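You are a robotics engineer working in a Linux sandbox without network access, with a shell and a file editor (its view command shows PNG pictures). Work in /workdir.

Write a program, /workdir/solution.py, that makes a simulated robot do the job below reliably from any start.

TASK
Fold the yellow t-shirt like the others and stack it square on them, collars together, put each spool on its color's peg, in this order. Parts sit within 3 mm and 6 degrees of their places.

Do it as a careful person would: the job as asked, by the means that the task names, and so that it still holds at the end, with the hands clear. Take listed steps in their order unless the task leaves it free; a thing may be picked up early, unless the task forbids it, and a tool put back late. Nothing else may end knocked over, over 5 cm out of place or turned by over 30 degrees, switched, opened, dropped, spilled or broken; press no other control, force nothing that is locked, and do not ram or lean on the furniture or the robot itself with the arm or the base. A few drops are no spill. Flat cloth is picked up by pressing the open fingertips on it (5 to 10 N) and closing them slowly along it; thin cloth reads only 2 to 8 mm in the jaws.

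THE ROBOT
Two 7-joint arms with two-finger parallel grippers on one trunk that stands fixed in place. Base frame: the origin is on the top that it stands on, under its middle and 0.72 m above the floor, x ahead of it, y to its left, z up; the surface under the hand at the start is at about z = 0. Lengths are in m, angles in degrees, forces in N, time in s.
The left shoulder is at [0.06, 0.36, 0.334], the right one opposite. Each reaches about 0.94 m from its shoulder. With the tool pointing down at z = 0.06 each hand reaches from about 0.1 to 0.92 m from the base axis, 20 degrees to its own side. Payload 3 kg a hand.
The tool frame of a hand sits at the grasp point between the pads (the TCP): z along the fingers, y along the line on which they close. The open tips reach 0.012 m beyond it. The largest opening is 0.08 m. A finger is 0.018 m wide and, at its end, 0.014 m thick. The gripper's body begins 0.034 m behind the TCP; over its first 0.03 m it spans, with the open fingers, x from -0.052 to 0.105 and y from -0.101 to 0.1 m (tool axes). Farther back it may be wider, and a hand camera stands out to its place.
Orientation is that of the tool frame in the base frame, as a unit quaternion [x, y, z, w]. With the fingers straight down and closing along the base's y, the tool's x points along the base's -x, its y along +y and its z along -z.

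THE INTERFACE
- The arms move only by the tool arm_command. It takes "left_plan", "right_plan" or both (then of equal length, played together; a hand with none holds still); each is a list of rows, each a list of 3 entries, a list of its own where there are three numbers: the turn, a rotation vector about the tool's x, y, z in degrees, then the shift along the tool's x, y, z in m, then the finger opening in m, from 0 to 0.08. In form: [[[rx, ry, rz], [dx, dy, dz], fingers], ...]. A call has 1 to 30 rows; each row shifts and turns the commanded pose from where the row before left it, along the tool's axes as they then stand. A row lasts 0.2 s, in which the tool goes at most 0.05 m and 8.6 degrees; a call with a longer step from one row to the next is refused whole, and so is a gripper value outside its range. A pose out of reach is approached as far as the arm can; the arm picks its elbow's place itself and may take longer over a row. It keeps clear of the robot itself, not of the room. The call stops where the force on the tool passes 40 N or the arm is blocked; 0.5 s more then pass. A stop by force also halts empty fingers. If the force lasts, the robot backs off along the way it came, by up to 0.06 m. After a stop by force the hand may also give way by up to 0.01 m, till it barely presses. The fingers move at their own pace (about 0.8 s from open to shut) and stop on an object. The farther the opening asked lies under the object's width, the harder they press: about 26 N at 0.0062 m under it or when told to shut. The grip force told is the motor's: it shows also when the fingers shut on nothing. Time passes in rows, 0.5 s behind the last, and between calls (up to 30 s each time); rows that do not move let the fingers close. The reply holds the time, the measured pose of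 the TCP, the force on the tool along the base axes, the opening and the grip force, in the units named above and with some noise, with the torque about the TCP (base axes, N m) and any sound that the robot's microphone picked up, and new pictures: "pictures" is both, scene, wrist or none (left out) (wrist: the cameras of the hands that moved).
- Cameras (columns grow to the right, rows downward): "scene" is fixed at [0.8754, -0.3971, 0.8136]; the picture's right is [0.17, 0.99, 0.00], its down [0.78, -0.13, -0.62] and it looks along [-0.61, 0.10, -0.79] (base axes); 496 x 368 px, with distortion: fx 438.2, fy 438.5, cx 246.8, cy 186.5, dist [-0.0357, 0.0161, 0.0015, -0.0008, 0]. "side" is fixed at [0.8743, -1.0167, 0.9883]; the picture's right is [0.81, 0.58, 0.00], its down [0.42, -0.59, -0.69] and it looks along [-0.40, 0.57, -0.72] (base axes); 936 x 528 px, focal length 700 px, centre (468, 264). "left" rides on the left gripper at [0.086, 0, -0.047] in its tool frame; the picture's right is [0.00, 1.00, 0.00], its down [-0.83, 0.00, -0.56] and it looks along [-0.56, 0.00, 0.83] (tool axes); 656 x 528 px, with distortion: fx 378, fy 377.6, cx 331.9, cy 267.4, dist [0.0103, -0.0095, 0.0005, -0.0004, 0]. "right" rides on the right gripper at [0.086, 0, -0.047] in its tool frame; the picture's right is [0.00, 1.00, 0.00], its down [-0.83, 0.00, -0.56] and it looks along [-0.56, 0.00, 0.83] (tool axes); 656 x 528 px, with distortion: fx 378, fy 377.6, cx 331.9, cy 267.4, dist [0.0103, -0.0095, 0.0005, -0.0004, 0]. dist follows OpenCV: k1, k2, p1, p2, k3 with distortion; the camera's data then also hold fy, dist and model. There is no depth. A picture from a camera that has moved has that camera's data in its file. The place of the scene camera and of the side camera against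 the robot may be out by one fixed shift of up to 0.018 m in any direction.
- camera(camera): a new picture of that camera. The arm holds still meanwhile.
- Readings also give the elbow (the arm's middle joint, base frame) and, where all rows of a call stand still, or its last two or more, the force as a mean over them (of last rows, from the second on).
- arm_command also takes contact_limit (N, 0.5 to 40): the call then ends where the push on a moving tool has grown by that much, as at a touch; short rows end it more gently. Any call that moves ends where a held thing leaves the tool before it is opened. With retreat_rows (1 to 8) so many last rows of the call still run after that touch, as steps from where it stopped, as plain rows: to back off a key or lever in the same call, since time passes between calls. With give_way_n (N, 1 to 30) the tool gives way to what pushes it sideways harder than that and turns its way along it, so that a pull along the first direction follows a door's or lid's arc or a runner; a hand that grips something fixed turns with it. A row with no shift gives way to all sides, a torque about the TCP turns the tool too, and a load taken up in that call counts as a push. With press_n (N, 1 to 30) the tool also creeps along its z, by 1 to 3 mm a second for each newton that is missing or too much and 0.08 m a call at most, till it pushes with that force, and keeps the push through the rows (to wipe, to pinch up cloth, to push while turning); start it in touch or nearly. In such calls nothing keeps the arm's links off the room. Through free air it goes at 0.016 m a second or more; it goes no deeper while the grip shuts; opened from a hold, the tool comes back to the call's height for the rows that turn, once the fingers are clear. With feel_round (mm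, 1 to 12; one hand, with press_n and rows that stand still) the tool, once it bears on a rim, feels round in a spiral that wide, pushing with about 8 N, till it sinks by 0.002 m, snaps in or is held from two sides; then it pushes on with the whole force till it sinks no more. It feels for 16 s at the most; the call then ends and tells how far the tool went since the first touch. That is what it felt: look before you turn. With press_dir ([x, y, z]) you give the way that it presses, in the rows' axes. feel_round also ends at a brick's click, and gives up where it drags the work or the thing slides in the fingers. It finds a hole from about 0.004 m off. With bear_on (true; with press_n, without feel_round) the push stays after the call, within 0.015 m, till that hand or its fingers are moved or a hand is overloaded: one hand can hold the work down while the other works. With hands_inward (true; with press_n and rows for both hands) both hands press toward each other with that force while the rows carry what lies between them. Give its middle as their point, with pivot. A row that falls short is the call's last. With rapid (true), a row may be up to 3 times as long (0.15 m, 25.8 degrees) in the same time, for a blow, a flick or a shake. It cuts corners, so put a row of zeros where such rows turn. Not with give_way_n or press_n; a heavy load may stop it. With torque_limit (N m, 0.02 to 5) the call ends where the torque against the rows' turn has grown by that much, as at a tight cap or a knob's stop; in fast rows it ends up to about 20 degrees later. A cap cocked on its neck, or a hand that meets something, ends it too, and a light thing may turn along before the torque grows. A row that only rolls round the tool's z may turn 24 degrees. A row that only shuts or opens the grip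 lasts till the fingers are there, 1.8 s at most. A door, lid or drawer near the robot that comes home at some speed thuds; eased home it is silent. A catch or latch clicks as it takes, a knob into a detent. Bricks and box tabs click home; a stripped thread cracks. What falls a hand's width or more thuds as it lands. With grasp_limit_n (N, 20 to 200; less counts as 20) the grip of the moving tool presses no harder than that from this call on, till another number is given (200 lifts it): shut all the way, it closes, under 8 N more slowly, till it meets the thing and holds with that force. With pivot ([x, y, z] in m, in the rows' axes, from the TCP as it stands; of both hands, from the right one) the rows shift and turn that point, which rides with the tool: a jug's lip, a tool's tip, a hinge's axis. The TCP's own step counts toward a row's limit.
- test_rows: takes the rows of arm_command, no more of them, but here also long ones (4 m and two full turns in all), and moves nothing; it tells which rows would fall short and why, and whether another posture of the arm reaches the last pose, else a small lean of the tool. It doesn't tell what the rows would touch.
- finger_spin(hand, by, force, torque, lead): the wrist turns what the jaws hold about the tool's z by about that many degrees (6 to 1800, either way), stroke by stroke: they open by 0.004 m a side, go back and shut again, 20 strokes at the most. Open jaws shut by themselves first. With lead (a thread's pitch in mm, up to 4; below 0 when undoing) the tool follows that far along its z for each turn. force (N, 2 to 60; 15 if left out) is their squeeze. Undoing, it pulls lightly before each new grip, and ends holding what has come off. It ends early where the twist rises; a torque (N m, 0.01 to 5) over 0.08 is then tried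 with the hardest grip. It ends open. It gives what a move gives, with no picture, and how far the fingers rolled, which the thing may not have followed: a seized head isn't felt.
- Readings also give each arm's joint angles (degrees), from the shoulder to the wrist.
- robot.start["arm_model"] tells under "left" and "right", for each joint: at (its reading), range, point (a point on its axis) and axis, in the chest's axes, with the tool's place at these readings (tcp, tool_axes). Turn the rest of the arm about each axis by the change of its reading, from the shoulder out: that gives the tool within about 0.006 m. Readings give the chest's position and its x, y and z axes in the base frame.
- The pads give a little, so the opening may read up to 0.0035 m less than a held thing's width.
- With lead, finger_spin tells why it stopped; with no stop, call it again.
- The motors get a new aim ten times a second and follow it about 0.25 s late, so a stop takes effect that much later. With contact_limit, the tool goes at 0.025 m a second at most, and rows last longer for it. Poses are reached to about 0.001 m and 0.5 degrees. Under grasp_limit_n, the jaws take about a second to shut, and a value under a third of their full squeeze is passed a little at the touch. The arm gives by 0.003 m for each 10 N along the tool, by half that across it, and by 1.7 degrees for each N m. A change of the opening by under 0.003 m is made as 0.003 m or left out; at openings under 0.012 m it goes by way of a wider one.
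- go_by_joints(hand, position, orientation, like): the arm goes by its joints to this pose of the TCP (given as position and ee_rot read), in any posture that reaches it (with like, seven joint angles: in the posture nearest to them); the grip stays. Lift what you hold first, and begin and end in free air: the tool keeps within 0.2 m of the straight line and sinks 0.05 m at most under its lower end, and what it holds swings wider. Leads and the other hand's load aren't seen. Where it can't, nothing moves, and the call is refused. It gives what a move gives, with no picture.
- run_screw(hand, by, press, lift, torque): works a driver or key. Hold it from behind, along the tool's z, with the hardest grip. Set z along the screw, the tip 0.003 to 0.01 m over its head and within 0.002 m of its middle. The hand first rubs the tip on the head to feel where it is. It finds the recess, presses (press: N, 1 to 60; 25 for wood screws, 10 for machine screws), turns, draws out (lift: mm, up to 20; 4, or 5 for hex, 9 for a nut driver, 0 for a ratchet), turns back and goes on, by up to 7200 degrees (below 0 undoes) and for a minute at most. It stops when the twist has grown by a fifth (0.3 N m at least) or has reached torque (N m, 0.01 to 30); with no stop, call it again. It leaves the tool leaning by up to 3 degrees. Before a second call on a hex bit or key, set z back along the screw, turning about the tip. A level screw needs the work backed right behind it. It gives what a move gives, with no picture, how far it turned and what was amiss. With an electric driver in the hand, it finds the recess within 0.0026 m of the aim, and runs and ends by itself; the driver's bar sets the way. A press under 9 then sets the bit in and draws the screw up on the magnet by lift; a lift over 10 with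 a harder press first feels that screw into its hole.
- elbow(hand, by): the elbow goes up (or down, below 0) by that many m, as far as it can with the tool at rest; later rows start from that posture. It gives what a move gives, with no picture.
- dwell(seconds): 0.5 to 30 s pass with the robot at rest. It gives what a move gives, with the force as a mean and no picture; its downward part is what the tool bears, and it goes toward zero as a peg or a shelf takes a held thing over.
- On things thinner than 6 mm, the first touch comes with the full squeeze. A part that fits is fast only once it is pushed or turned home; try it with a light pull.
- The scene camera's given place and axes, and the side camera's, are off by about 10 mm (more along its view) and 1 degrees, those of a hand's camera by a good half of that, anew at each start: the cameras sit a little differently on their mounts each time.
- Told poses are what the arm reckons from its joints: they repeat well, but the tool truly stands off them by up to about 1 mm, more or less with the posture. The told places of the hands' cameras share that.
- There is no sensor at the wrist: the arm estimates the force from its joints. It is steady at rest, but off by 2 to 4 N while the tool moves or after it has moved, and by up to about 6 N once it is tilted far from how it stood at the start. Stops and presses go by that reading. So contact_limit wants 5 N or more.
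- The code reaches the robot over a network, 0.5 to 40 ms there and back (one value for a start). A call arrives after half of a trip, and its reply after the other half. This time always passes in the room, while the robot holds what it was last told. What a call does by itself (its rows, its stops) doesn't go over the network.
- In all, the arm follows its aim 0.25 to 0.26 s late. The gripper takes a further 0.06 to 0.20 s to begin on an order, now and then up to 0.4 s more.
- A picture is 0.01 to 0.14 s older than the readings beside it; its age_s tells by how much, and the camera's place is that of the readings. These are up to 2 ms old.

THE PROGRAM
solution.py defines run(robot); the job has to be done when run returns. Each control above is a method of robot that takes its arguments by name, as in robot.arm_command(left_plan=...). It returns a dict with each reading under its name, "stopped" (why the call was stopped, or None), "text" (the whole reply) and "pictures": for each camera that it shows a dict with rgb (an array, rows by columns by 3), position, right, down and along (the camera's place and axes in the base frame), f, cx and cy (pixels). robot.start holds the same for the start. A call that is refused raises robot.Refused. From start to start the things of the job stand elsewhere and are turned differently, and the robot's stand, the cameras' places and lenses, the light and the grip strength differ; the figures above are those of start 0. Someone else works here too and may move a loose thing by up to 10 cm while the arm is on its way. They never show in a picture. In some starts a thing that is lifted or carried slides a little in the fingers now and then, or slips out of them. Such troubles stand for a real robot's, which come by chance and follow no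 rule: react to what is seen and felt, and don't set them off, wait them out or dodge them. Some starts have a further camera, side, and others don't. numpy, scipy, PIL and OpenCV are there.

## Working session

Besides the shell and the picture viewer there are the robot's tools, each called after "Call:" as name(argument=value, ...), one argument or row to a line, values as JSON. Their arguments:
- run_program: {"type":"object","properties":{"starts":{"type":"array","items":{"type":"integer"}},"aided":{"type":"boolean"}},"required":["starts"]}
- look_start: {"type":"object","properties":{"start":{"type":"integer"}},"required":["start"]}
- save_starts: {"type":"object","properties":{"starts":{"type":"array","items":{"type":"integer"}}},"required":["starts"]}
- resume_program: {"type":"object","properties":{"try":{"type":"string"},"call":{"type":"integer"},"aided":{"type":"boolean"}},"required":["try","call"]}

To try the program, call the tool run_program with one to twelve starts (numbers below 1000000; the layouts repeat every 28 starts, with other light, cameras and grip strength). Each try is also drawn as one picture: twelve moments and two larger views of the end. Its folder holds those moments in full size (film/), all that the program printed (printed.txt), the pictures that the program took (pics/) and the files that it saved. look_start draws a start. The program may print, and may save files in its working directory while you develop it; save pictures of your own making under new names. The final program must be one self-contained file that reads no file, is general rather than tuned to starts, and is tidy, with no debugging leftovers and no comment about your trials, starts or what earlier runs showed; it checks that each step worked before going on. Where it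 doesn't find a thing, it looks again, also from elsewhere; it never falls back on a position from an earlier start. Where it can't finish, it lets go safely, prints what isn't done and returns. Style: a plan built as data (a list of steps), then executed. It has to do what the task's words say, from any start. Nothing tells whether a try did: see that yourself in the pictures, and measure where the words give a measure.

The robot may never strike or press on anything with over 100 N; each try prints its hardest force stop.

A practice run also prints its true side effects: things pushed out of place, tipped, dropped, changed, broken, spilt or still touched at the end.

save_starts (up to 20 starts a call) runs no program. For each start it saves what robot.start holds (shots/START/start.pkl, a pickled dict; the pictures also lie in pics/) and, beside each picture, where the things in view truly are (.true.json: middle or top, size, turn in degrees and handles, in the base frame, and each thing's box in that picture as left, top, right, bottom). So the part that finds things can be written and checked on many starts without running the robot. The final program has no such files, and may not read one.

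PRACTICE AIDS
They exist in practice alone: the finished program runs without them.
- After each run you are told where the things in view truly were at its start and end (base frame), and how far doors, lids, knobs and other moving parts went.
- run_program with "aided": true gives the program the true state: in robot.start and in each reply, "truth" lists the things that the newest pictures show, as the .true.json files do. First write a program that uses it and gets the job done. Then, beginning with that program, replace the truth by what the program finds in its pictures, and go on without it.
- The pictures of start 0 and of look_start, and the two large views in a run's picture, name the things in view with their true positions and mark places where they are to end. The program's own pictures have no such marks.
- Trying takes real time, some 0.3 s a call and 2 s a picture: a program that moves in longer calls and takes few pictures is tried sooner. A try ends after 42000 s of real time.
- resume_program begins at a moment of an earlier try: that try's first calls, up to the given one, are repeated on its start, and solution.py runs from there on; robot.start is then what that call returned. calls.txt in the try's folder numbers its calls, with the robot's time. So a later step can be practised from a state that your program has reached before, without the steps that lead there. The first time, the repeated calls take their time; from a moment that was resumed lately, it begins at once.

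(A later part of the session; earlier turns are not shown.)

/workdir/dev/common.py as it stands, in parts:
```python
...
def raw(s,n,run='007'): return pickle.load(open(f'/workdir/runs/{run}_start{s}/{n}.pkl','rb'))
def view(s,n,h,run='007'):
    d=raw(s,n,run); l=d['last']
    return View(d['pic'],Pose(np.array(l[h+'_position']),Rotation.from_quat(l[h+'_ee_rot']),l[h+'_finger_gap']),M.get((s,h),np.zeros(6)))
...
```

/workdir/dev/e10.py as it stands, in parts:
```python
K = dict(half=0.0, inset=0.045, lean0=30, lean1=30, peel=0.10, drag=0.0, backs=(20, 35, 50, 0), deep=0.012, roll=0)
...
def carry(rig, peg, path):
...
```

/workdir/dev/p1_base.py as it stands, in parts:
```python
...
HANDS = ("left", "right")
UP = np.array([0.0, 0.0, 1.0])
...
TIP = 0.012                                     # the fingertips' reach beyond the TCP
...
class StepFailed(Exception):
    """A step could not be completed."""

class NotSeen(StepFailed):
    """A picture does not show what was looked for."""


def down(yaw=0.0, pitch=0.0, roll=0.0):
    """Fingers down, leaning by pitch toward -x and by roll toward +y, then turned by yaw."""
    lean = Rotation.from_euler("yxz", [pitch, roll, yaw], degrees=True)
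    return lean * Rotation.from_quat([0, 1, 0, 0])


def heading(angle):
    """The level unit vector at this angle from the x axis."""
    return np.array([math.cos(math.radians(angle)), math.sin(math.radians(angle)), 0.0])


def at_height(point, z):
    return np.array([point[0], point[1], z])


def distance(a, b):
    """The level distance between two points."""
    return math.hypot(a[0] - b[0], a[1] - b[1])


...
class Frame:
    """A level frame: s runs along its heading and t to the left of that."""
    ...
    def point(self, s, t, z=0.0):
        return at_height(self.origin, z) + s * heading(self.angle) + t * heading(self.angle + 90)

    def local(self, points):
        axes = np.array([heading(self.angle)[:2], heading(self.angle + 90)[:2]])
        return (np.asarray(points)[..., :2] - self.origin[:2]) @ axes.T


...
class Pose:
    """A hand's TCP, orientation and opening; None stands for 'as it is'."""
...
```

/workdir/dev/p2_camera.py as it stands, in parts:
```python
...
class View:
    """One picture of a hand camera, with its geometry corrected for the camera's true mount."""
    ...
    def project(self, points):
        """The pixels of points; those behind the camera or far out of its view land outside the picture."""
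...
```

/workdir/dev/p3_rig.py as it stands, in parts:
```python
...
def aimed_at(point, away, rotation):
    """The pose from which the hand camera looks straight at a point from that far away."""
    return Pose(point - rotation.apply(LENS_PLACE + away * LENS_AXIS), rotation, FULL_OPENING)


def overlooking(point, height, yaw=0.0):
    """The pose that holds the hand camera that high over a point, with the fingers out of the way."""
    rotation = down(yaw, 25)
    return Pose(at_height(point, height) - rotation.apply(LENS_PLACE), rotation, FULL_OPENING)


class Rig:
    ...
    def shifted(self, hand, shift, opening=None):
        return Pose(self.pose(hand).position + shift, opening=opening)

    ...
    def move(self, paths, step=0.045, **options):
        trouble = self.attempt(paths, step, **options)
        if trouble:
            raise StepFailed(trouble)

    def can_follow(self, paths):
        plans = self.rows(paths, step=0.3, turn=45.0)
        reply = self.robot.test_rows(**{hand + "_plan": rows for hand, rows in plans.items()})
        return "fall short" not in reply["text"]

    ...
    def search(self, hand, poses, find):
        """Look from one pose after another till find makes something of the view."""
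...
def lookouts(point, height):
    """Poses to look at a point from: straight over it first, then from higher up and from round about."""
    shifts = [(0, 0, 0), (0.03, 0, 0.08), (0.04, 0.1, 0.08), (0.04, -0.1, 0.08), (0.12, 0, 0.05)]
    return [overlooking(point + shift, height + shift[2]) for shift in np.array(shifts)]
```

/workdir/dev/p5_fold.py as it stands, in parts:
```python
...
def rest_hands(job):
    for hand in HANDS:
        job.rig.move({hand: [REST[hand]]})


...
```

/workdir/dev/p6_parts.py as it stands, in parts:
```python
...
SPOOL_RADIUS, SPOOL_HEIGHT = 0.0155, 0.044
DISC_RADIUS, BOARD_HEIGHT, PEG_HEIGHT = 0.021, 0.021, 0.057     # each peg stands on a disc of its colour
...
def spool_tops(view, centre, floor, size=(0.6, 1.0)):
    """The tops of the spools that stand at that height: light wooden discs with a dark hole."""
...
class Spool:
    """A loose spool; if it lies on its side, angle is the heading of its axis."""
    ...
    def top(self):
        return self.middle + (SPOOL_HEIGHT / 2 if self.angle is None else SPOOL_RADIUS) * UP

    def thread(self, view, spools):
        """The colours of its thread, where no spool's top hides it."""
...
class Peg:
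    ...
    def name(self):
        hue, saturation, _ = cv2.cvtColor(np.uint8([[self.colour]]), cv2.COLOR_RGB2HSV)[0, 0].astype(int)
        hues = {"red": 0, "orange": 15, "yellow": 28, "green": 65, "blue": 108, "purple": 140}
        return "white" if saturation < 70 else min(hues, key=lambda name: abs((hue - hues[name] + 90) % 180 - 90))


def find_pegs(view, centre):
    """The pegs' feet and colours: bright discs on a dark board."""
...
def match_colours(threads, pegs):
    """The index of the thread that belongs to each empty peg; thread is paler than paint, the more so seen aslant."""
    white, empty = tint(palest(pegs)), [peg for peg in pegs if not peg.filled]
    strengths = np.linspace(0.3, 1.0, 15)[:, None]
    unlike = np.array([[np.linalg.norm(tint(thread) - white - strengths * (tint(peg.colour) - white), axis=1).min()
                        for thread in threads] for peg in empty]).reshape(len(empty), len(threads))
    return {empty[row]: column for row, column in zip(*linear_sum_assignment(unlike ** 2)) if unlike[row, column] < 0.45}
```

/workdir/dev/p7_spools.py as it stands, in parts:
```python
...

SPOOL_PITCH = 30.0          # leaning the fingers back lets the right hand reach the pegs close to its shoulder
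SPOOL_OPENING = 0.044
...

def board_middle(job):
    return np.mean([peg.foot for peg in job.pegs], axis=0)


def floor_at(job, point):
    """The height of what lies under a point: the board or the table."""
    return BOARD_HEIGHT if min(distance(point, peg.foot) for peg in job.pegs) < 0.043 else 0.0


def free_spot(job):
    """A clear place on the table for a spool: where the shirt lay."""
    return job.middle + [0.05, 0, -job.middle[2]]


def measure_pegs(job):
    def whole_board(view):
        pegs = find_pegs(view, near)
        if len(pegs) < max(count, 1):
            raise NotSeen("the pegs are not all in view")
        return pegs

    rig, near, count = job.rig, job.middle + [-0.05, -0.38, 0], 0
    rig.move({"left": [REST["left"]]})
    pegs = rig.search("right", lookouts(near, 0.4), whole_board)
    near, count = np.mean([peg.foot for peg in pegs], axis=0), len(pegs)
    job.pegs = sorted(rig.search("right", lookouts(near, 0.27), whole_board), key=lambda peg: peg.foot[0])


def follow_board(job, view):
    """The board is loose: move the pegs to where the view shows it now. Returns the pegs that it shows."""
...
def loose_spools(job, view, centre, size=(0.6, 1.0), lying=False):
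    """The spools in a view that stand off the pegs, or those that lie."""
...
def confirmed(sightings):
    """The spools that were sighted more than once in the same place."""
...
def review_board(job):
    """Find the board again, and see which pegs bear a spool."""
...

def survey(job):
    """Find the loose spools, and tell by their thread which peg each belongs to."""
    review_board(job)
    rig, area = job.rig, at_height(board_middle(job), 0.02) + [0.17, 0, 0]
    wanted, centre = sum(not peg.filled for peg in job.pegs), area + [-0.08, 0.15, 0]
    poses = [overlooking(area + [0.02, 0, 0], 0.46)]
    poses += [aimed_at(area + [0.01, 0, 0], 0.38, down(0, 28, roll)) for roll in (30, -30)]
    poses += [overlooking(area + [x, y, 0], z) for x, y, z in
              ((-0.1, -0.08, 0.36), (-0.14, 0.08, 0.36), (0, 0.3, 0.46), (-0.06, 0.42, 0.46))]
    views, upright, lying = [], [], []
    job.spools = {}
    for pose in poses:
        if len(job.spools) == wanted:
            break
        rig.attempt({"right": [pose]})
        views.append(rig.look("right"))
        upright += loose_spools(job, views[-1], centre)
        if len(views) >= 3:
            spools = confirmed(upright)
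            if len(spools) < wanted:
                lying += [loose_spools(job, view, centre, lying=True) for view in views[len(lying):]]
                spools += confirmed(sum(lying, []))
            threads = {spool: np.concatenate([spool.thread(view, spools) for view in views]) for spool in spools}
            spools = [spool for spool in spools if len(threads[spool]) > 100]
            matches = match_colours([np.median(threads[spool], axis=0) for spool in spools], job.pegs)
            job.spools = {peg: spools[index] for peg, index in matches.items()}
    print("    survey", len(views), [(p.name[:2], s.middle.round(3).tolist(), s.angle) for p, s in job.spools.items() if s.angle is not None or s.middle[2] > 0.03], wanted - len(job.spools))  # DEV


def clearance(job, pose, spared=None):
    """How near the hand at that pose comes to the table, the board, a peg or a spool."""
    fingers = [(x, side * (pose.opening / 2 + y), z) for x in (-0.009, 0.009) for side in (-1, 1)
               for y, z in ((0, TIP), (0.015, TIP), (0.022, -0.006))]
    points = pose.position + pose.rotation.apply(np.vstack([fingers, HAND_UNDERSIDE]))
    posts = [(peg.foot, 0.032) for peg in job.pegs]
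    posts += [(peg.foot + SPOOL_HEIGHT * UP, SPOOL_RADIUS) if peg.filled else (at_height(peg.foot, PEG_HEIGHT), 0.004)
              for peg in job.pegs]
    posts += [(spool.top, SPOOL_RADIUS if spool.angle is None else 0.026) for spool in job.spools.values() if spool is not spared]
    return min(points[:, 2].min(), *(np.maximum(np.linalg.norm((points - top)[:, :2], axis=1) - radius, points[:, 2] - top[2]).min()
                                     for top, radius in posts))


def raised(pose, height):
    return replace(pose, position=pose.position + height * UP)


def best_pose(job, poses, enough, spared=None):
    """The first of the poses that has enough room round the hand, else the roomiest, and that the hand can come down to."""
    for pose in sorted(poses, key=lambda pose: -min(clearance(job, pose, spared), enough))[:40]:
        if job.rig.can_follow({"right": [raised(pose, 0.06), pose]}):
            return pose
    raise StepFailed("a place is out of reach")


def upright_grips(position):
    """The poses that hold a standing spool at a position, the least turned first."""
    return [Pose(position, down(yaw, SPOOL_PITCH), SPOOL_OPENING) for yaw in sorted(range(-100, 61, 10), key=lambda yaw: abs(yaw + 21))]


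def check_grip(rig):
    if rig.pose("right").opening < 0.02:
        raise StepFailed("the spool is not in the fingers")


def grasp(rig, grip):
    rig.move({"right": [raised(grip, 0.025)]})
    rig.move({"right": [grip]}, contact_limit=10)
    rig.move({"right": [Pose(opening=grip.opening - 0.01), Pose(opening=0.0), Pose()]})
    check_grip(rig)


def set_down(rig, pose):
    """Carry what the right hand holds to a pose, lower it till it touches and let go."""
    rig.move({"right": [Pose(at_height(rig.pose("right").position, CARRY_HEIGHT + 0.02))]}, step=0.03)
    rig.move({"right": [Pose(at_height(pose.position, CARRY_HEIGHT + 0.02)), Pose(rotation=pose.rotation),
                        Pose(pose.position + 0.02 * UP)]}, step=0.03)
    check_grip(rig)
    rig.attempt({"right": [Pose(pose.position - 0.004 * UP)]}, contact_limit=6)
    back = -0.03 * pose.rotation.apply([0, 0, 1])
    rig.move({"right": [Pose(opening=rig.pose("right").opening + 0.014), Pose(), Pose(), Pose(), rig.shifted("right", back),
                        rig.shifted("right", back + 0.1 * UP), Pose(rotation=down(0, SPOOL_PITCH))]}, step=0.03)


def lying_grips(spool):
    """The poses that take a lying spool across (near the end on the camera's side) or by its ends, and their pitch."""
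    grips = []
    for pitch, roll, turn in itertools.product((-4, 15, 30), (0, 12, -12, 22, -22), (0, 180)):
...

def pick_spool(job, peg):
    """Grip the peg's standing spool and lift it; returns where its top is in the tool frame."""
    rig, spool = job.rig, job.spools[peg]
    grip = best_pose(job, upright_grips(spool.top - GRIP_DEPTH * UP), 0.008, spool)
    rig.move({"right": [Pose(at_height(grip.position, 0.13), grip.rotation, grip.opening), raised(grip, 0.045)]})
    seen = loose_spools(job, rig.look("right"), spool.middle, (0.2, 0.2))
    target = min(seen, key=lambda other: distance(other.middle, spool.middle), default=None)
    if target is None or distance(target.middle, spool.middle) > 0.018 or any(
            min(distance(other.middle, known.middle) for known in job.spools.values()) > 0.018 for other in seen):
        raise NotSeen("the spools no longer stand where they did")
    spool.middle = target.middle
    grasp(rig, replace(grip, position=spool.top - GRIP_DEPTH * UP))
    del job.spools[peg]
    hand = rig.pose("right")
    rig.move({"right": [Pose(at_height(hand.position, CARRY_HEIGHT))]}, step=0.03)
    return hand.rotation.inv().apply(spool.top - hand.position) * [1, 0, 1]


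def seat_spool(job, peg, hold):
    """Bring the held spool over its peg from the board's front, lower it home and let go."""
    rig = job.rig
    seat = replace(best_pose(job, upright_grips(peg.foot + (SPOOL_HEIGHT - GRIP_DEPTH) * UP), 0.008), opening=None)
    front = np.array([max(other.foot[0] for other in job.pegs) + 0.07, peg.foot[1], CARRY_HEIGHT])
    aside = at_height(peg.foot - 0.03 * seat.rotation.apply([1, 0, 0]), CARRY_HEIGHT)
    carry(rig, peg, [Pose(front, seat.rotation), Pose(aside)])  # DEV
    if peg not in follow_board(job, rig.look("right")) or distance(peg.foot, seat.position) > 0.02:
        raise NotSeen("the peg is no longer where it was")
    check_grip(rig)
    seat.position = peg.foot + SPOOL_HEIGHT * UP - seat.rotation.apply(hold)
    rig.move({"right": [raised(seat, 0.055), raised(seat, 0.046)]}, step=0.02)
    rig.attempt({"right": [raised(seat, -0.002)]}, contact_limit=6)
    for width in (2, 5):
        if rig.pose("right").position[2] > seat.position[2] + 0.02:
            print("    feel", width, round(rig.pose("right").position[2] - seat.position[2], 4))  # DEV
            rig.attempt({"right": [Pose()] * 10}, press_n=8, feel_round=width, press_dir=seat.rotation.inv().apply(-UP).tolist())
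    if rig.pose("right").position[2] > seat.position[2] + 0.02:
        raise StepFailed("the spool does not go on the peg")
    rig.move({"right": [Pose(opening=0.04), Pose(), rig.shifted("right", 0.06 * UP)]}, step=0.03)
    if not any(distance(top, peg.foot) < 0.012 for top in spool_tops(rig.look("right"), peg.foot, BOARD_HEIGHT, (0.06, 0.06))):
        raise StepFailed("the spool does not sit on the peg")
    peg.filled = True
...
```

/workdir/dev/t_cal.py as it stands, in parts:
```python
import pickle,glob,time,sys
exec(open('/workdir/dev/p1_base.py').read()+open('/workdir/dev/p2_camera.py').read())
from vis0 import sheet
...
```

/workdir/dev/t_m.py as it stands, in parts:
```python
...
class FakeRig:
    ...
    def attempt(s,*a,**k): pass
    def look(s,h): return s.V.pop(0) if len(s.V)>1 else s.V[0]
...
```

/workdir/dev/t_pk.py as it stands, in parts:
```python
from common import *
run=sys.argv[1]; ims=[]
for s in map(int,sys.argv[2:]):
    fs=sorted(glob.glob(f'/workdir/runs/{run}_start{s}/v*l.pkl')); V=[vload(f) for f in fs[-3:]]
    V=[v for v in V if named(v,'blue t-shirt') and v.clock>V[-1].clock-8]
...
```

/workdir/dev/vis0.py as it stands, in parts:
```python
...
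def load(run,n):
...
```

```bash
cd /workdir/runs/017_start3; cut -c1-200 printed.txt | sed -n 5,40p; grep -n "117 N" log.txt | cut -c1-200; n=$(grep -n "117 N" log.txt | head -1 | cut -d: -f1); sed -n "$((n-6)),$((n+24))p" log.txt | cut -c1-200; cd ../../dev; python - <<'E'
import pickle
st=pickle.load(open('/workdir/shots/1/start.pkl','rb'))
print(st['arm_model']['right']['range'], st['right_joint angles'], st.keys())
E
```

```text
    survey 3 [] 0
put the green spool on its peg, attempt 1: test drop 0.09 t=210
    survey 3 [('gr', [0.312, -0.468, 0.043], None)] 0
put the orange spool on its peg, attempt 1: test drop 0.03 t=297
    survey 3 [('or', [0.37, -0.403, 0.016], 6)] 0
    lying [ 0.37  -0.404  0.016] 6 pitch -4 open 0.044 room 0.007
  ! t=336 a pose is out of reach ['right hand out of reach, approached as far as the arm can: row 2 (row 2: joint 2, 7 at its end (1 is at the shoulder); short by 0.026 m and 0.0 degrees)']
put the orange spool on its peg, attempt 2: a pose is out of reach t=336
  ! t=338 a pose is out of reach ['right hand out of reach, approached as far as the arm can: row 1 (row 1: joint 2, 7 at its end (1 is at the shoulder); short by 0.027 m and 0.0 degrees)']
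put the orange spool on its peg, recovery: a pose is out of reach
    survey 3 [('or', [0.37, -0.405, 0.016], 66)] 0
    lying [ 0.366 -0.404  0.016] 66 pitch 0 open 0.056 room -0.003
put the orange spool on its peg, attempt 3: stopped in row 1 (right hand): the force on the tool passed its limit at 40 N (the rea t=375
  ! t=376 a pose is out of reach ["right hand out of reach, approached as far as the arm can: row 2 (row 2: the arm can't take that pose from this posture; short by 0.026 m and 0.0 degrees)"]
    survey 3 [('or', [0.37, -0.405, 0.016], 66)] 0
    lying [ 0.367 -0.404  0.016] 66 pitch 0 open 0.056 room -0.003
put the orange spool on its peg, attempt 4: stopped in row 1 (right hand): the force on the tool passed its limit at 40 N (the rea t=413
  ! t=415 a pose is out of reach ["right hand out of reach, approached as far as the arm can: row 2 (row 2: the arm can't take that pose from this posture; short by 0.026 m and 0.0 degrees)"]
    survey 3 [('or', [0.37, -0.405, 0.016], 66)] 0
    lying [ 0.367 -0.404  0.016] 66 pitch 40 open 0.056 room -0.003
  ! t=449 stopped in row 3 (right hand): the force on the tool passed its limit at 117 N (the readin []
put the orange spool on its peg, attempt 5: stopped in row 3 (right hand): the force on the tool passed its limit at 117 N (the re t=449
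  ! t=454 a pose is out of reach ['right hand out of reach, approached as far as the arm can: row 9 (row 9: joint 5, 6 at its end (1 is at the shoulder); short by 0.004 m and 7.0 degrees)']
  ! t=457 a pose is out of reach ['right hand out of reach, approached as far as the arm can: row 1 (row 1: joint 5, 6 at its end (1 is at the shoulder); short by 0.02 m and 8.0 degrees)']
  ! t=459 a pose is out of reach ['right hand out of reach, approached as far as the arm can: row 1 (row 1: joint 5, 6 at its end (1 is at the shoulder); short by 0.015 m and 7.0 degrees)']
  ! t=461 a pose is out of reach ['right hand out of reach, approached as far as the arm can: row 1 (row 1: joint 5, 6 at its end (1 is at the shoulder); short by 0.015 m and 7.0 degrees)']
    survey 3 [('or', [0.366, -0.403, 0.016], 60)] 0
put the blue spool on its peg, attempt 1: a place is out of reach t=462
  ! t=473 a pose is out of reach ['right hand out of reach, approached as far as the arm can: row 2 (row 2: joint 5, 6 at its end (1 is at the shoulder); short by 0.006 m and 7.0 degrees)']
  ! t=475 a pose is out of reach ['right hand out of reach, approached as far as the arm can: row 1 (row 1: joint 5, 6 at its end (1 is at the shoulder); short by 0.023 m and 8.0 degrees)']
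  ! t=477 a pose is out of reach ['right hand out of reach, approached as far as the arm can: row 1 (row 1: joint 5, 6 at its end (1 is at the shoulder); short by 0.017 m and 7.0 degrees)']
  ! t=479 a pose is out of reach ['right hand out of reach, approached as far as the arm can: row 1 (row 1: joint 5, 6 at its end (1 is at the shoulder); short by 0.018 m and 7.0 degrees)']
    survey 3 [('or', [0.367, -0.403, 0.016], 60)] 0
put the blue spool on its peg, attempt 2: a place is out of reach t=480
  ! t=491 a pose is out of reach ['right hand out of reach, approached as far as the arm can: row 1 (row 1: joint 5, 6 at its end (1 is at the shoulder); short by 0.006 m and 6.0 degrees)']
  ! t=493 a pose is out of reach ['right hand out of reach, approached as far as the arm can: row 1 (row 1: joint 5, 6 at its end (1 is at the shoulder); short by 0.023 m and 7.0 degrees)']
373:t=449.1 v64 {} stopped in row 3 (right hand): the force on the tool passed its limit at 117 N (the readings are from after the stop); the commanded pose is now the measured one | r [ 0.3662 -0.404
394:stops so far: 3, the hardest at 117 N
395:stopped in row 3 (right hand): the force on the tool passed its limit at 117 N (the readings are from after the stop); the commanded pose is now the measured one
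420:stops so far: 3, the hardest at 117 N
443:stops so far: 3, the hardest at 117 N
466:stops so far: 3, the hardest at 117 N
489:stops so far: 3, the hardest at 117 N
514:stops so far: 3, the hardest at 117 N
537:stops so far: 3, the hardest at 117 N
560:stops so far: 3, the hardest at 117 N
583:stops so far: 3, the hardest at 117 N
608:stops so far: 3, the hardest at 117 N
631:stops so far: 3, the hardest at 117 N
654:stops so far: 3, the hardest at 117 N
677:stops so far: 3, the hardest at 117 N
702:stops so far: 3, the hardest at 117 N
725:stops so far: 3, the hardest at 117 N
748:stops so far: 3, the hardest at 117 N
771:stops so far: 3, the hardest at 117 N
796:stops so far: 3, the hardest at 117 N
819:stops so far: 3, the hardest at 117 N
842:stops so far: 3, the hardest at 117 N
865:stops so far: 3, the hardest at 117 N
890:stops so far: 3, the hardest at 117 N
915:stops so far: 3, the hardest at 117 N
t=420.2 v59 {} None | r [ 0.3568 -0.4387  0.2512] F=[-0.9  1.5 -0.9] gap=0.0788 g=0
t=423.3 v60 {} None | r [ 0.5273 -0.4396  0.3809] F=[-2.5  0.5 -0.6] gap=0.0788 g=0
t=426.2 v61 {} None | r [ 0.4723 -0.5878  0.2754] F=[-1.6  1.5 -0.7] gap=0.0788 g=0
t=430.5 v62 {} None | r [ 0.4741 -0.2914  0.2768] F=[-1.2  0.3 -0.9] gap=0.0788 g=0
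t=440.6 v63 {} None | r [ 0.4291 -0.4042  0.1708] F=[-1.5  1.   0.3] gap=0.0788 g=0
t=447.7 v64 {} None | r [ 0.3667 -0.4051  0.1601] F=[-1.8  1.1  0.8] gap=0.0569 g=0
t=449.1 v64 {} stopped in row 3 (right hand): the force on the tool passed its limit at 117 N (the readings are from after the stop); the commanded pose is now the measured one | r [ 0.3662 -0.4043  0
clock: 449.1
left_position: [0.4499, 0.3001, 0.2998]
left_ee_rot: [-0.001, 0.985, -0.001, -0.175]
left_ft_force: [-0.7, -1.8, -0.2]
left_ft_torque: [0.01, -0.07, -0.13]
left_finger_gap: 0.0799
left_grip_force: 0.1
left_joint angles: [-122.5, 18.3, 132.7, 134.4, -8.7, 78.2, 17.4]
left_elbow: [0.0858, 0.431, 0.6521]
right_position: [0.3662, -0.4043, 0.0641]
right_ee_rot: [0.921, -0.195, 0.33, 0.071]
right_ft_force: [-1.9, 0.9, 3.0]
right_ft_torque: [0.09, 0.02, -0.02]
right_finger_gap: 0.0569
right_grip_force: 0.0
right_joint angles: [9.6, 3.5, -15.2, 166.9, -157.9, 30.0, -4.5]
right_elbow: [0.1611, -0.3648, 0.645]
right joints allow a turn about the tool's z of: [120.0, -200.0]
chest position: [-0.0, 0.0003, 0.3339]
chest axes: [[1.0, 0.0001, 0.0], [-0.0001, 1.0, -0.0001], [0.0, 0.0001, 1.0]]
stops so far: 3, the hardest at 117 N
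stopped in row 3 (right hand): the force on the tool passed its limit at 117 N (the readings are from after the stop); the commanded pose is now the measured one
t=450.3 v64 {} None | r [ 0.3655 -0.4054  0.1803] F=[-1.   0.9  0.7] gap=0.0569 g=0
t=451.0 v64 {} None | l [0.4498 0.3004 0.3008] F=[ 0.  -1.5 -0.2] gap=0.0799 g=0
[[-164.0, 164.0], [-99.0, 99.0], [-164.0, 164.0], [6.0, 174.0], [-164.0, 164.0], [-33.0, 179.0], [-209.0, 119.0]] [-24.0, -27.2, 1.9, 150.8, 1.0, 56.4, -23.0] dict_keys(['stopped', 'text', 'clock', 'left_position', 'left_ee_rot', 'left_ft_force', 'left_ft_torque', 'left_finger_gap', 'left_grip_force', 'left_joint angles', 'left_elbow', 'right_position', 'right_ee_rot', 'right_ft_force', 'right_ft_torque', 'right_finger_gap', 'right_grip_force', 'right_joint angles', 'right_elbow', 'chest position', 'chest axes', 'pictures', 'arm_model'])
```

```bash
cd /workdir
cd dev; cat > t_o.py <<'E'
from common import *
ims=[]
for s in (0,2,3,4,11,13,19,22):
    st=pickle.load(open(f'/workdir/shots/{s}/start.pkl','rb'))
    for cam in ('side',):
        p=st['pictures'][cam]; h='right'
        H=Pose(np.array(st[h+'_position']),Rotation.from_quat(st[h+'_ee_rot']),0.08)
        v=View(p,H,np.zeros(6)); c=v.project(H.position+[0,0,0.07]).astype(int)
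        r=90; x0,y0=c[0]-r,c[1]-r
        if x0<0 or y0<0 or x0+2*r>p['rgb'].shape[1] or y0+2*r>p['rgb'].shape[0]: continue
        im=cv2.resize(p['rgb'][y0:y0+2*r,x0:x0+2*r],None,fx=2.5,fy=2.5,interpolation=cv2.INTER_CUBIC); ims.append(im)
ims=ims[:6]
while len(ims)%3: ims.append(0*ims[0])
cv2.imwrite('../pics/a.png',np.vstack([np.hstack(ims[i:i+3]) for i in range(0,len(ims),3)])[...,::-1])
E
python t_o.py
```

```text
(no output)
```

View /workdir/pics/a.png

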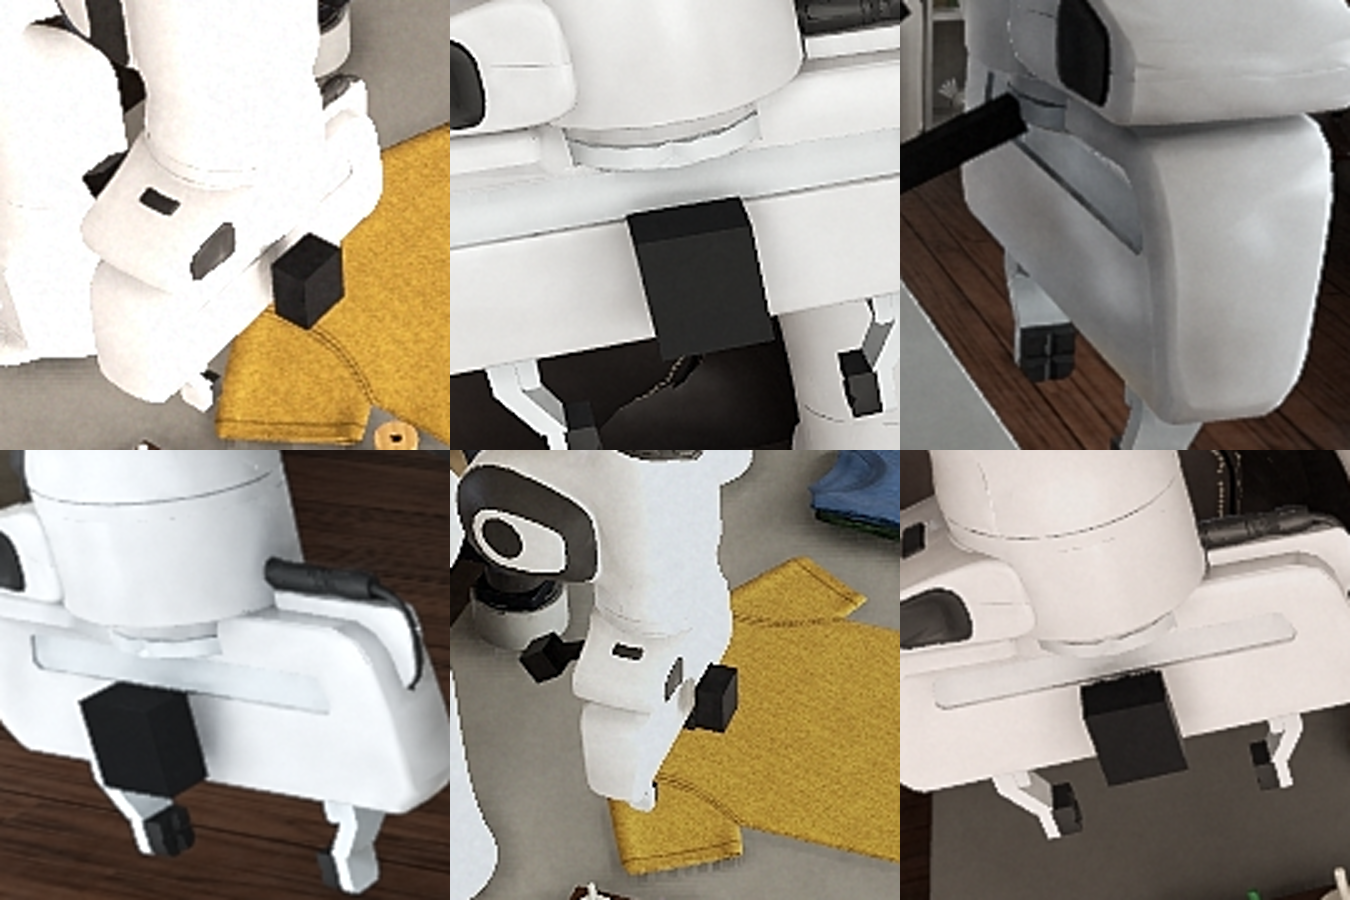

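```bash
cd /workdir/dev; cat > t_o.py <<'E'
from common import *
B=[((-0.026,0.026),(-0.1,0.1),(-0.1,-0.034)),((-0.052,-0.026),(-0.021,0.021),(-0.09,-0.045)),((0.065,0.105),(-0.022,0.022),(-0.075,-0.034))]
ims=[]
for s in range(32):
    st=pickle.load(open(f'/workdir/shots/{s}/start.pkl','rb'))
    for cam in ('side','scene'):
      for h in HANDS:
        p=st['pictures'][cam]
        H=Pose(np.array(st[h+'_position']),Rotation.from_quat(st[h+'_ee_rot']),0.08)
        v=View(p,H,np.zeros(6)); c=v.project(H.position+[0,0,0.06]).astype(int)
        d=H.position-v.position; r=int(0.135*p['f']/np.linalg.norm(d)); d/=np.linalg.norm(d)
        x0,y0=c[0]-r,c[1]-r
        if x0<0 or y0<0 or x0+2*r>p['rgb'].shape[1] or y0+2*r>p['rgb'].shape[0]: continue
        k=450/(2*r); im=cv2.resize(p['rgb'][y0:y0+2*r,x0:x0+2*r],(450,450),interpolation=cv2.INTER_CUBIC)
        for b in B:
            C=list(itertools.product(*b))
            for a1,a2 in itertools.combinations(C,2):
                if sum(x!=y for x,y in zip(a1,a2))==1:
                    P=((v.project(H.position+H.rotation.apply([a1,a2]))-[x0,y0]+.5)*k).astype(int); cv2.line(im,*P.tolist(),(255,0,0),1)
        for y in(-.04,.04): cv2.circle(im,((v.project(H.position+H.rotation.apply([0,y,0.012]))-[x0,y0]+.5)*k).astype(int).tolist(),3,(0,255,0),-1)
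        ims.append((abs(d[1]),r,im))
ims=[i[2] for i in sorted(ims,key=lambda i:-i[0])[:6]]
cv2.imwrite('../pics/a.png',np.vstack([np.hstack(ims[i:i+3]) for i in range(0,len(ims),3)])[...,::-1])
E
python t_o.py
```

```text
(no output)
```

View /workdir/pics/a.png

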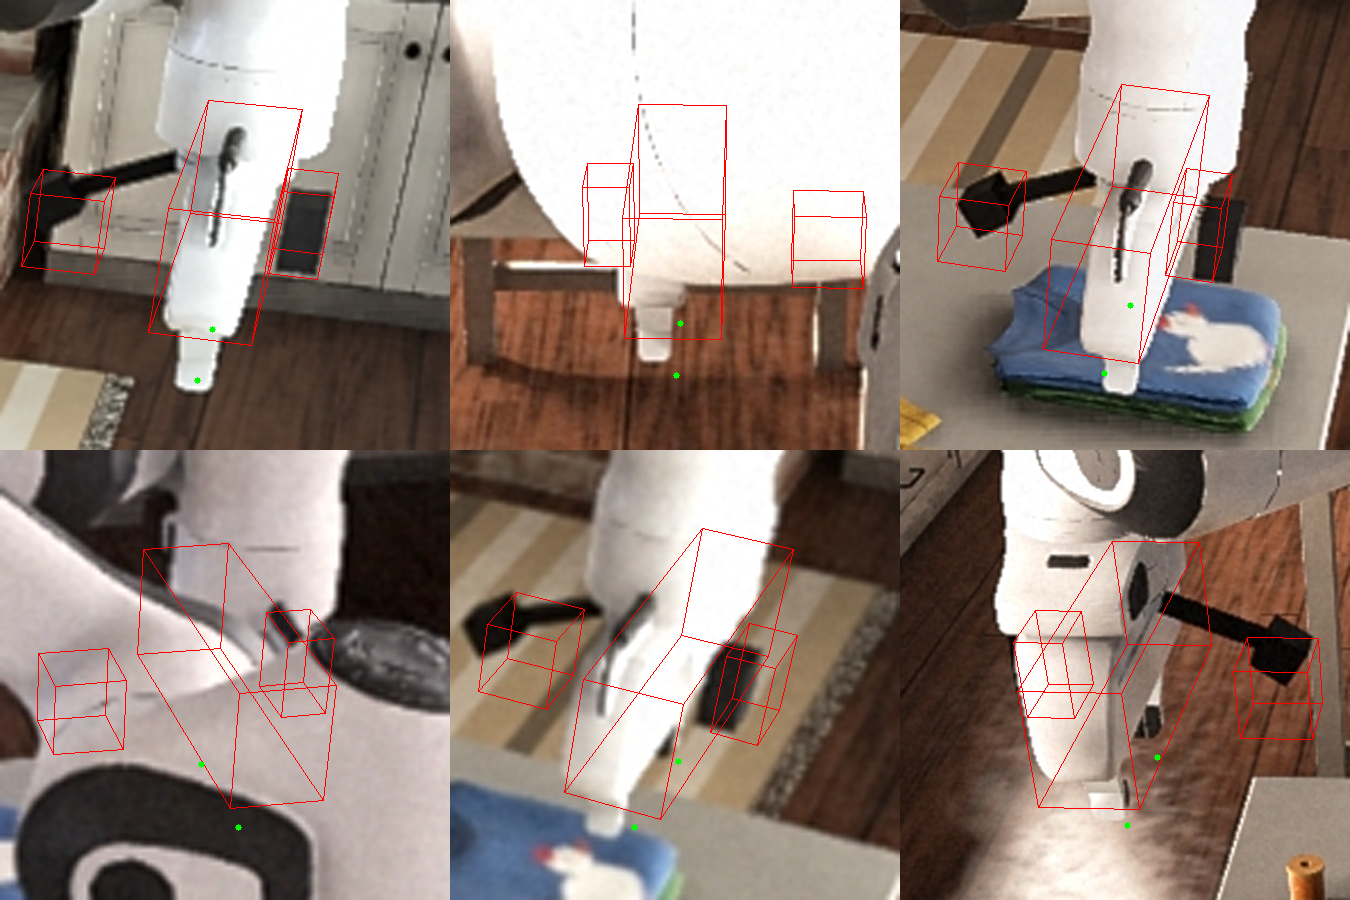

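```bash
cd /workdir/dev; mkdir -p old; cp p*_*.py old/; python - <<'E'
import re
# ---- p1
s=open('p1_base.py').read()
s=s.replace('''class NotSeen(StepFailed):
    """A picture does not show what was looked for."""
''','''class NotSeen(StepFailed):
    """A picture does not show what was looked for."""


class Blocked(StepFailed):
    """Another attempt would be of no use while things stand as they do."""
''')
open('p1_base.py','w').write(s)

# ---- p7
s=open('p7_spools.py').read()
a=s.index('SPOOL_PITCH ='); b=s.index('def board_middle')
s=s[:a]+'''RIGHT_SHOULDER = np.array([0.06, -0.36, 0.334])
SPOOL_PITCH = 30.0          # leaning the fingers back lets the right hand reach the pegs close to its shoulder
SPOOL_OPENING = 0.044
GRIP_DEPTH = 0.007          # the TCP's depth under a standing spool's top
SAFE_HEIGHT = 0.09          # of the TCP: below it the hand goes down only by feel
CARRY_HEIGHT = 0.113        # of the TCP: a carried spool's foot then clears the spools on the pegs
TIPPING_PITCHES = (-24.0, 62.0)     # a lying spool that is taken at the first stands on its foot at the second


def box(*spans):
    """Points throughout a box, close enough together that no spool fits between them."""
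    return np.array(list(itertools.product(*(np.linspace(a, b, math.ceil((b - a) / 0.012) + 1) for a, b in spans))))


HAND_SHAPE = np.vstack([box((-0.024, 0.024), (-0.1, 0.1), (-0.1, -0.034)),          # the body, in the tool frame
                        box((-0.052, -0.03), (-0.021, 0.021), (-0.09, -0.045)),     # the box on its back
                        box((0.065, 0.105), (-0.022, 0.022), (-0.07, -0.034)),      # the camera
                        box((-0.045, 0.045), (-0.09, 0.045), (-0.15, -0.105))])     # the wrist


def bearing(point):
    """The heading of a point from the right shoulder."""
    return math.degrees(math.atan2(point[1] - RIGHT_SHOULDER[1], point[0] - RIGHT_SHOULDER[0]))


'''+s[b:]
a=s.index('def free_spot'); b=s.index('def measure_pegs')
s=s[:a]+'''def free_spot(job):
    """A clear place on the table for a spool, where the shirt lay."""
    spots = [at_height(job.middle + [x, y, 0], 0) for x in (0.05, -0.02, 0.12) for y in (-0.04, 0.04)]
    return max(spots, key=lambda spot: min([0.16] + [distance(spot, spool.middle) for spool in job.spools.values()]))


'''+s[b:]
a=s.index('def survey'); b=s.index('def raised')
s=s[:a]+'''def survey(job):
    """Find the loose spools, and tell by their thread which peg each belongs to."""
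    review_board(job)
    rig, area = job.rig, at_height(board_middle(job), 0.02) + [0.17, 0, 0]
    wanted, centre = sum(not peg.filled for peg in job.pegs), area + [-0.11, 0.2, 0]
    poses = [overlooking(area + [0.02, 0, 0], 0.46)]
    poses += [aimed_at(area + [0.01, 0, 0], 0.38, down(0, 28, roll)) for roll in (30, -30)]
    poses += [overlooking(area + [x, y, 0], 0.38) for x, y in
              ((-0.1, -0.08), (-0.14, 0.08), (0, 0.26), (-0.16, 0.32), (-0.14, 0.46), (0, 0.5))]
    views, upright, lying = [], [], []
    job.spools = {}
    for pose in poses:
        if len(job.spools) == wanted:
            break
        rig.attempt({"right": [pose]})
        views.append(rig.look("right"))
        upright += loose_spools(job, views[-1], centre)
        if len(views) >= 3:
            spools = confirmed(upright)
            if len(spools) < wanted:
                lying += [loose_spools(job, view, centre, lying=True) for view in views[len(lying):]]
                spools += confirmed(sum(lying, []))
            threads = {spool: np.concatenate([spool.thread(view, spools) for view in views]) for spool in spools}
            spools = [spool for spool in spools if len(threads[spool]) > 100]
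            matches = match_colours([np.median(threads[spool], axis=0) for spool in spools], job.pegs)
            job.spools = {peg: spools[index] for peg, index in matches.items()}
    print("    survey", len(views), [(p.name[:2], s.middle.round(3).tolist(), s.angle) for p, s in job.spools.items() if s.angle is not None or s.middle[2] > 0.03], wanted - len(job.spools))  # DEV


def clearance(job, pose, spared=None):
    """How near the hand at that pose comes to the table, the board, a peg or a spool."""
    fingers = [(x, side * (pose.opening / 2 + y), z) for x in (-0.009, 0, 0.009) for side in (-1, 1)
               for y, z in ((0, TIP), (0.007, TIP), (0.014, TIP), (0, -0.006), (0.015, -0.006), (0.026, -0.025))]
    points = pose.position + pose.rotation.apply(np.vstack([fingers, HAND_SHAPE]))
    posts = [(peg.foot + SPOOL_HEIGHT * UP, SPOOL_RADIUS) if peg.filled else (at_height(peg.foot, PEG_HEIGHT), 0.004)
             for peg in job.pegs]
    posts += [(spool.top + along * heading(spool.angle or 0), SPOOL_RADIUS) for spool in job.spools.values()
              if spool is not spared for along in ([0] if spool.angle is None else [-0.012, 0.012])]
    gaps = [np.maximum(np.linalg.norm((points - top)[:, :2], axis=1) - radius, points[:, 2] - top[2]) for top, radius in posts]
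    return np.min(gaps + [points[:, 2], np.maximum(off_board(job, points), points[:, 2] - BOARD_HEIGHT)])


'''+s[b:]
a=s.index('def best_pose'); b=s.index('def pick_spool')
s=s[:a]+'''def best_pose(job, poses, enough, spared=None):
    """Of the poses that the hand can come down to, the first with enough room round it, else the roomiest."""
    room = [min(clearance(job, pose, spared), enough) for pose in poses]
    for index in np.argsort(np.negative(room), kind="stable")[:40]:
        if room[index] > 0 and job.rig.can_follow({"right": [lifted(poses[index], 0.13), poses[index]]}):
            return poses[index]
    raise Blocked("the hand has no room there, or cannot reach it")


def upright_grips(position):
    """The poses that hold a standing spool at a position, the least turned first."""
    yaws = sorted(range(-100, 101, 10), key=lambda yaw: abs(yaw + 21))
    return [Pose(position, down(yaw, SPOOL_PITCH), SPOOL_OPENING) for yaw in yaws if abs(yaw - bearing(position)) < 100]


def check_grip(rig):
    if rig.pose("right").opening < 0.02:
        raise StepFailed("the spool is not in the fingers")


def grasp(rig, grip, spool):
    """Come down on a spool, grip it and lift it; returns where its middle is in the tool frame."""
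    rig.move({"right": [lifted(grip, SAFE_HEIGHT)]})
    rig.move({"right": [grip]}, contact_limit=10)
    rig.move({"right": [Pose(opening=grip.opening - 0.01), Pose(opening=0.0), Pose()]})
    check_grip(rig)
    hand = rig.pose("right")
    rig.move({"right": [Pose(at_height(hand.position, CARRY_HEIGHT))]}, step=0.03)
    return hand.rotation.inv().apply(spool.middle - hand.position) * [1, 0, 1]


def set_down(rig, position, rotations):
    """Carry the held spool over a place, turning through the rotations, lower it till it touches and let go."""
    over = at_height(position, CARRY_HEIGHT + 0.01)
    rig.move({"right": [Pose(at_height(rig.pose("right").position, over[2]))]
              + [Pose(over, rotation) for rotation in rotations]}, step=0.03)
    check_grip(rig)
    rig.attempt({"right": [Pose(position - 0.003 * UP)]}, contact_limit=7)
    back = -0.03 * rotations[-1].apply([0, 0, 1])
    rig.move({"right": [Pose(opening=rig.pose("right").opening + 0.014), Pose(), Pose(), Pose(), rig.shifted("right", back),
                        rig.shifted("right", back + 0.1 * UP), Pose(rotation=down(0, SPOOL_PITCH))]}, step=0.03)


def lying_grips(spool):
    """The poses that take a lying spool: those that can tip it up, and others, across it or by its ends."""
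    def turned(turns):
        facing = bearing(spool.middle)
        offsets = [(spool.angle + turn - facing + 180) % 360 - 180 for turn in turns]
        return [facing + offset for offset in sorted(offsets, key=abs) if abs(offset) < 105]

    place, rolls = spool.middle + 0.006 * UP, (0, 12, -12, 22, -22)
    tipping = [Pose(place - 0.009 * heading(yaw), down(yaw, TIPPING_PITCHES[0], roll), SPOOL_OPENING)
               for roll in rolls[:3] for yaw in turned((0, 180))]
    across = [Pose(place + along * heading(yaw), down(yaw, pitch, roll), 0.04) for along in (0, 0.012, -0.012)
              for roll in rolls for pitch in (0, 20, -20, 35) for yaw in turned((0, 180))]
    ends = [Pose(place + along * heading(yaw), down(yaw, pitch), 0.054) for along in (0, 0.005, -0.005)
            for pitch in (0, 20, -20, 35) for yaw in turned((90, -90))]
    return tipping, across + ends


def move_lying_spool(job, peg):
    """Take a lying spool to a free spot; stand it up there if there was room for a grip that allows it."""
    def nearest(view):
        near = loose_spools(job, view, rough.middle, (0.1, 0.1), lying=True)
        if not near:
            raise NotSeen("the lying spool is no longer where it was")
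        return min(near, key=lambda spool: distance(spool.middle, rough.middle))

    rig, rough = job.rig, job.spools.pop(peg)
    spool = rig.search("right", lookouts(rough.middle, 0.25), nearest)
    tipping, others = lying_grips(spool)
    grip, spot = best_pose(job, tipping + others, 0.003), free_spot(job)
    print("    lying", spool.middle.round(3), spool.angle, "tips", any(grip is pose for pose in tipping), "open", grip.opening, "room %.3f" % clearance(job, grip))  # DEV
    rig.move({"right": [lifted(grip, 0.13)]})
    hold = grasp(rig, grip, spool)
    if any(grip is pose for pose in tipping):
        moved = Spool(at_height(spot, SPOOL_HEIGHT / 2))
        rotations = [down(bearing(spot), pitch) for pitch in (0, TIPPING_PITCHES[1])]
    else:
        turn = bearing(spot) - bearing(spool.middle)
        moved = Spool(at_height(spot, SPOOL_RADIUS), spool.angle + turn)
        rotations = [Rotation.from_rotvec(turn * UP, degrees=True) * grip.rotation]
    set_down(rig, moved.middle - rotations[-1].apply(hold), rotations)
    job.spools[peg] = moved


'''+s[b:]
a=s.index('def pick_spool')
s=s[:a]+'''def pick_spool(job, peg):
    """Grip the peg's standing spool and lift it; returns where its middle is in the tool frame."""
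    rig, spool = job.rig, job.spools[peg]
    grip = best_pose(job, upright_grips(spool.top - GRIP_DEPTH * UP), 0.008, spool)
    rig.move({"right": [lifted(grip, 0.13), raised(grip, SAFE_HEIGHT - SPOOL_HEIGHT)]})
    seen = loose_spools(job, rig.look("right"), spool.middle, (0.2, 0.2))
    target = min(seen, key=lambda other: distance(other.middle, spool.middle), default=None)
    if target is None or distance(target.middle, spool.middle) > 0.018 or any(
            min(distance(other.middle, known.middle) for known in job.spools.values()) > 0.018 for other in seen):
        raise NotSeen("the spools no longer stand where they did")
    del job.spools[peg]
    return grasp(rig, replace(grip, position=target.top - GRIP_DEPTH * UP), target)


def seat_spool(job, peg, hold):
    """Bring the held spool over its peg from the board's front, lower it home and let go."""
    rig = job.rig
    seat = replace(best_pose(job, upright_grips(peg.foot + (SPOOL_HEIGHT - GRIP_DEPTH) * UP), 0.008), opening=None)
    front = np.array([max(other.foot[0] for other in job.pegs) + 0.07, peg.foot[1], CARRY_HEIGHT])
    aside = at_height(peg.foot - 0.03 * seat.rotation.apply([1, 0, 0]), CARRY_HEIGHT)
    carry(rig, peg, [Pose(front, seat.rotation), Pose(aside)])  # DEV
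    if peg not in follow_board(job, rig.look("right")) or distance(peg.foot, seat.position) > 0.02:
        raise NotSeen("the peg is no longer where it was")
    check_grip(rig)
    seat.position = peg.foot + SPOOL_HEIGHT / 2 * UP - seat.rotation.apply(hold)
    rig.move({"right": [raised(seat, 0.055), raised(seat, 0.046)]}, step=0.02)
    rig.attempt({"right": [raised(seat, -0.002)]}, contact_limit=6)
    for width in (2, 5):
        if rig.pose("right").position[2] > seat.position[2] + 0.02:
            print("    feel", width, round(rig.pose("right").position[2] - seat.position[2], 4))  # DEV
            rig.attempt({"right": [Pose()] * 10}, press_n=8, feel_round=width, press_dir=seat.rotation.inv().apply(-UP).tolist())
    if rig.pose("right").position[2] > seat.position[2] + 0.02:
        raise StepFailed("the spool does not go on the peg")
    rig.move({"right": [Pose(opening=0.04), Pose(), rig.shifted("right", 0.06 * UP)]}, step=0.03)
    if not any(distance(top, peg.foot) < 0.012 for top in spool_tops(rig.look("right"), peg.foot, BOARD_HEIGHT, (0.06, 0.06))):
        raise StepFailed("the spool does not sit on the peg")
    peg.filled = True


def put_on_peg(job, peg):
    if peg not in job.spools:
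        survey(job)
    if peg.filled:
        return
    if peg not in job.spools:
        raise Blocked("the spool is nowhere to be seen")
    for _ in range(2):
        if job.spools[peg].angle is not None:
            move_lying_spool(job, peg)
    if job.spools[peg].angle is not None:
        raise StepFailed("the spool could not be stood up")
    seat_spool(job, peg, pick_spool(job, peg))


def put_spool_away(job):
    """After a failure: set a spool that is still held down on the table, and forget where the spools were."""
    rig = job.rig
    try:
        if rig.asked["right"] < 0.02 < rig.pose("right").opening:
            spot = at_height(free_spot(job), SPOOL_RADIUS)
            turn = bearing(spot) - bearing(rig.pose("right").position)
            set_down(rig, spot, [Rotation.from_rotvec(turn * UP, degrees=True) * rig.pose("right").rotation])
    finally:
        job.spools = {}
        rest_hands(job)
'''
s=s.replace('''def floor_at(job, point):
    """The height of what lies under a point: the board or the table."""
    return BOARD_HEIGHT if min(distance(point, peg.foot) for peg in job.pegs) < 0.043 else 0.0
''','''def off_board(job, points):
    """How far points lie outside the board, which reaches a margin beyond its outer pegs."""
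    centre, size, angle = cv2.minAreaRect(np.float32([peg.foot[:2] for peg in job.pegs]))
    return (np.abs(Frame(np.array(centre), angle).local(points)) - np.divide(size, 2)).max(axis=-1) - BOARD_MARGIN


def floor_at(job, point):
    """The height of what lies under a point: the board or the table."""
    return BOARD_HEIGHT if off_board(job, point) < 0.004 else 0.0
''')
s=s.replace('''    return replace(pose, position=pose.position + height * UP)
''','''    return replace(pose, position=pose.position + height * UP)


def lifted(pose, z):
    return replace(pose, position=at_height(pose.position, max(z, pose.position[2] + 0.04)))
''')
open('p7_spools.py','w').write(s)
E
python - <<'E'
from common import *
for s in (0,3,9):
    T=raw(s,'board0')['truth']
    for t in T:
        if 'board' in t['name'] or 'peg' in t['name'] or 'rack' in t['name']: print(s,{k:v for k,v in t.items() if k!='box'})
    print([t['name'] for t in T])
    print([p.foot.round(3).tolist() for p in find_pegs(view(s,'board0','right'),[0.28,-0.5])])
E
```

```text
0 {'name': 'spool peg board', 'centre': [0.28, -0.54, 0.029], 'size': [0.164, 0.122, 0.057], 'yaw': 90.0, 'tilt': 0, 'foot_top_z': [0.0, 0.057]}
['yellow t-shirt', 'red darning spool', 'green darning spool', 'white darning spool', 'blue darning spool', 'orange darning spool', 'purple darning spool', 'spool peg board', 'folded blue t-shirt', 'folded green t-shirt']
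[[0.247, -0.594, 0.021], [0.247, -0.54, 0.021], [0.247, -0.485, 0.021], [0.314, -0.594, 0.021], [0.314, -0.54, 0.021], [0.314, -0.485, 0.021]]
3 {'name': 'spool peg board', 'centre': [0.28, -0.44, 0.029], 'size': [0.164, 0.122, 0.057], 'yaw': 90.0, 'tilt': 0, 'foot_top_z': [0.0, 0.057]}
['yellow t-shirt', 'red darning spool', 'green darning spool', 'white darning spool', 'blue darning spool', 'orange darning spool', 'purple darning spool', 'spool peg board', 'folded blue t-shirt', 'folded green t-shirt']
[[0.246, -0.439, 0.021], [0.246, -0.385, 0.021], [0.247, -0.493, 0.021], [0.312, -0.384, 0.021], [0.313, -0.493, 0.021], [0.313, -0.439, 0.021]]
9 {'name': 'spool peg board', 'centre': [0.28, -0.44, 0.029], 'size': [0.164, 0.122, 0.057], 'yaw': 90.0, 'tilt': 0, 'foot_top_z': [0.0, 0.057]}
['yellow t-shirt', 'red darning spool', 'green darning spool', 'white darning spool', 'blue darning spool', 'orange darning spool', 'purple darning spool', 'spool peg board', 'folded blue t-shirt', 'folded green t-shirt']
[[0.246, -0.494, 0.021], [0.246, -0.44, 0.021], [0.245, -0.386, 0.021], [0.312, -0.494, 0.021], [0.312, -0.44, 0.021], [0.312, -0.385, 0.021]]
```

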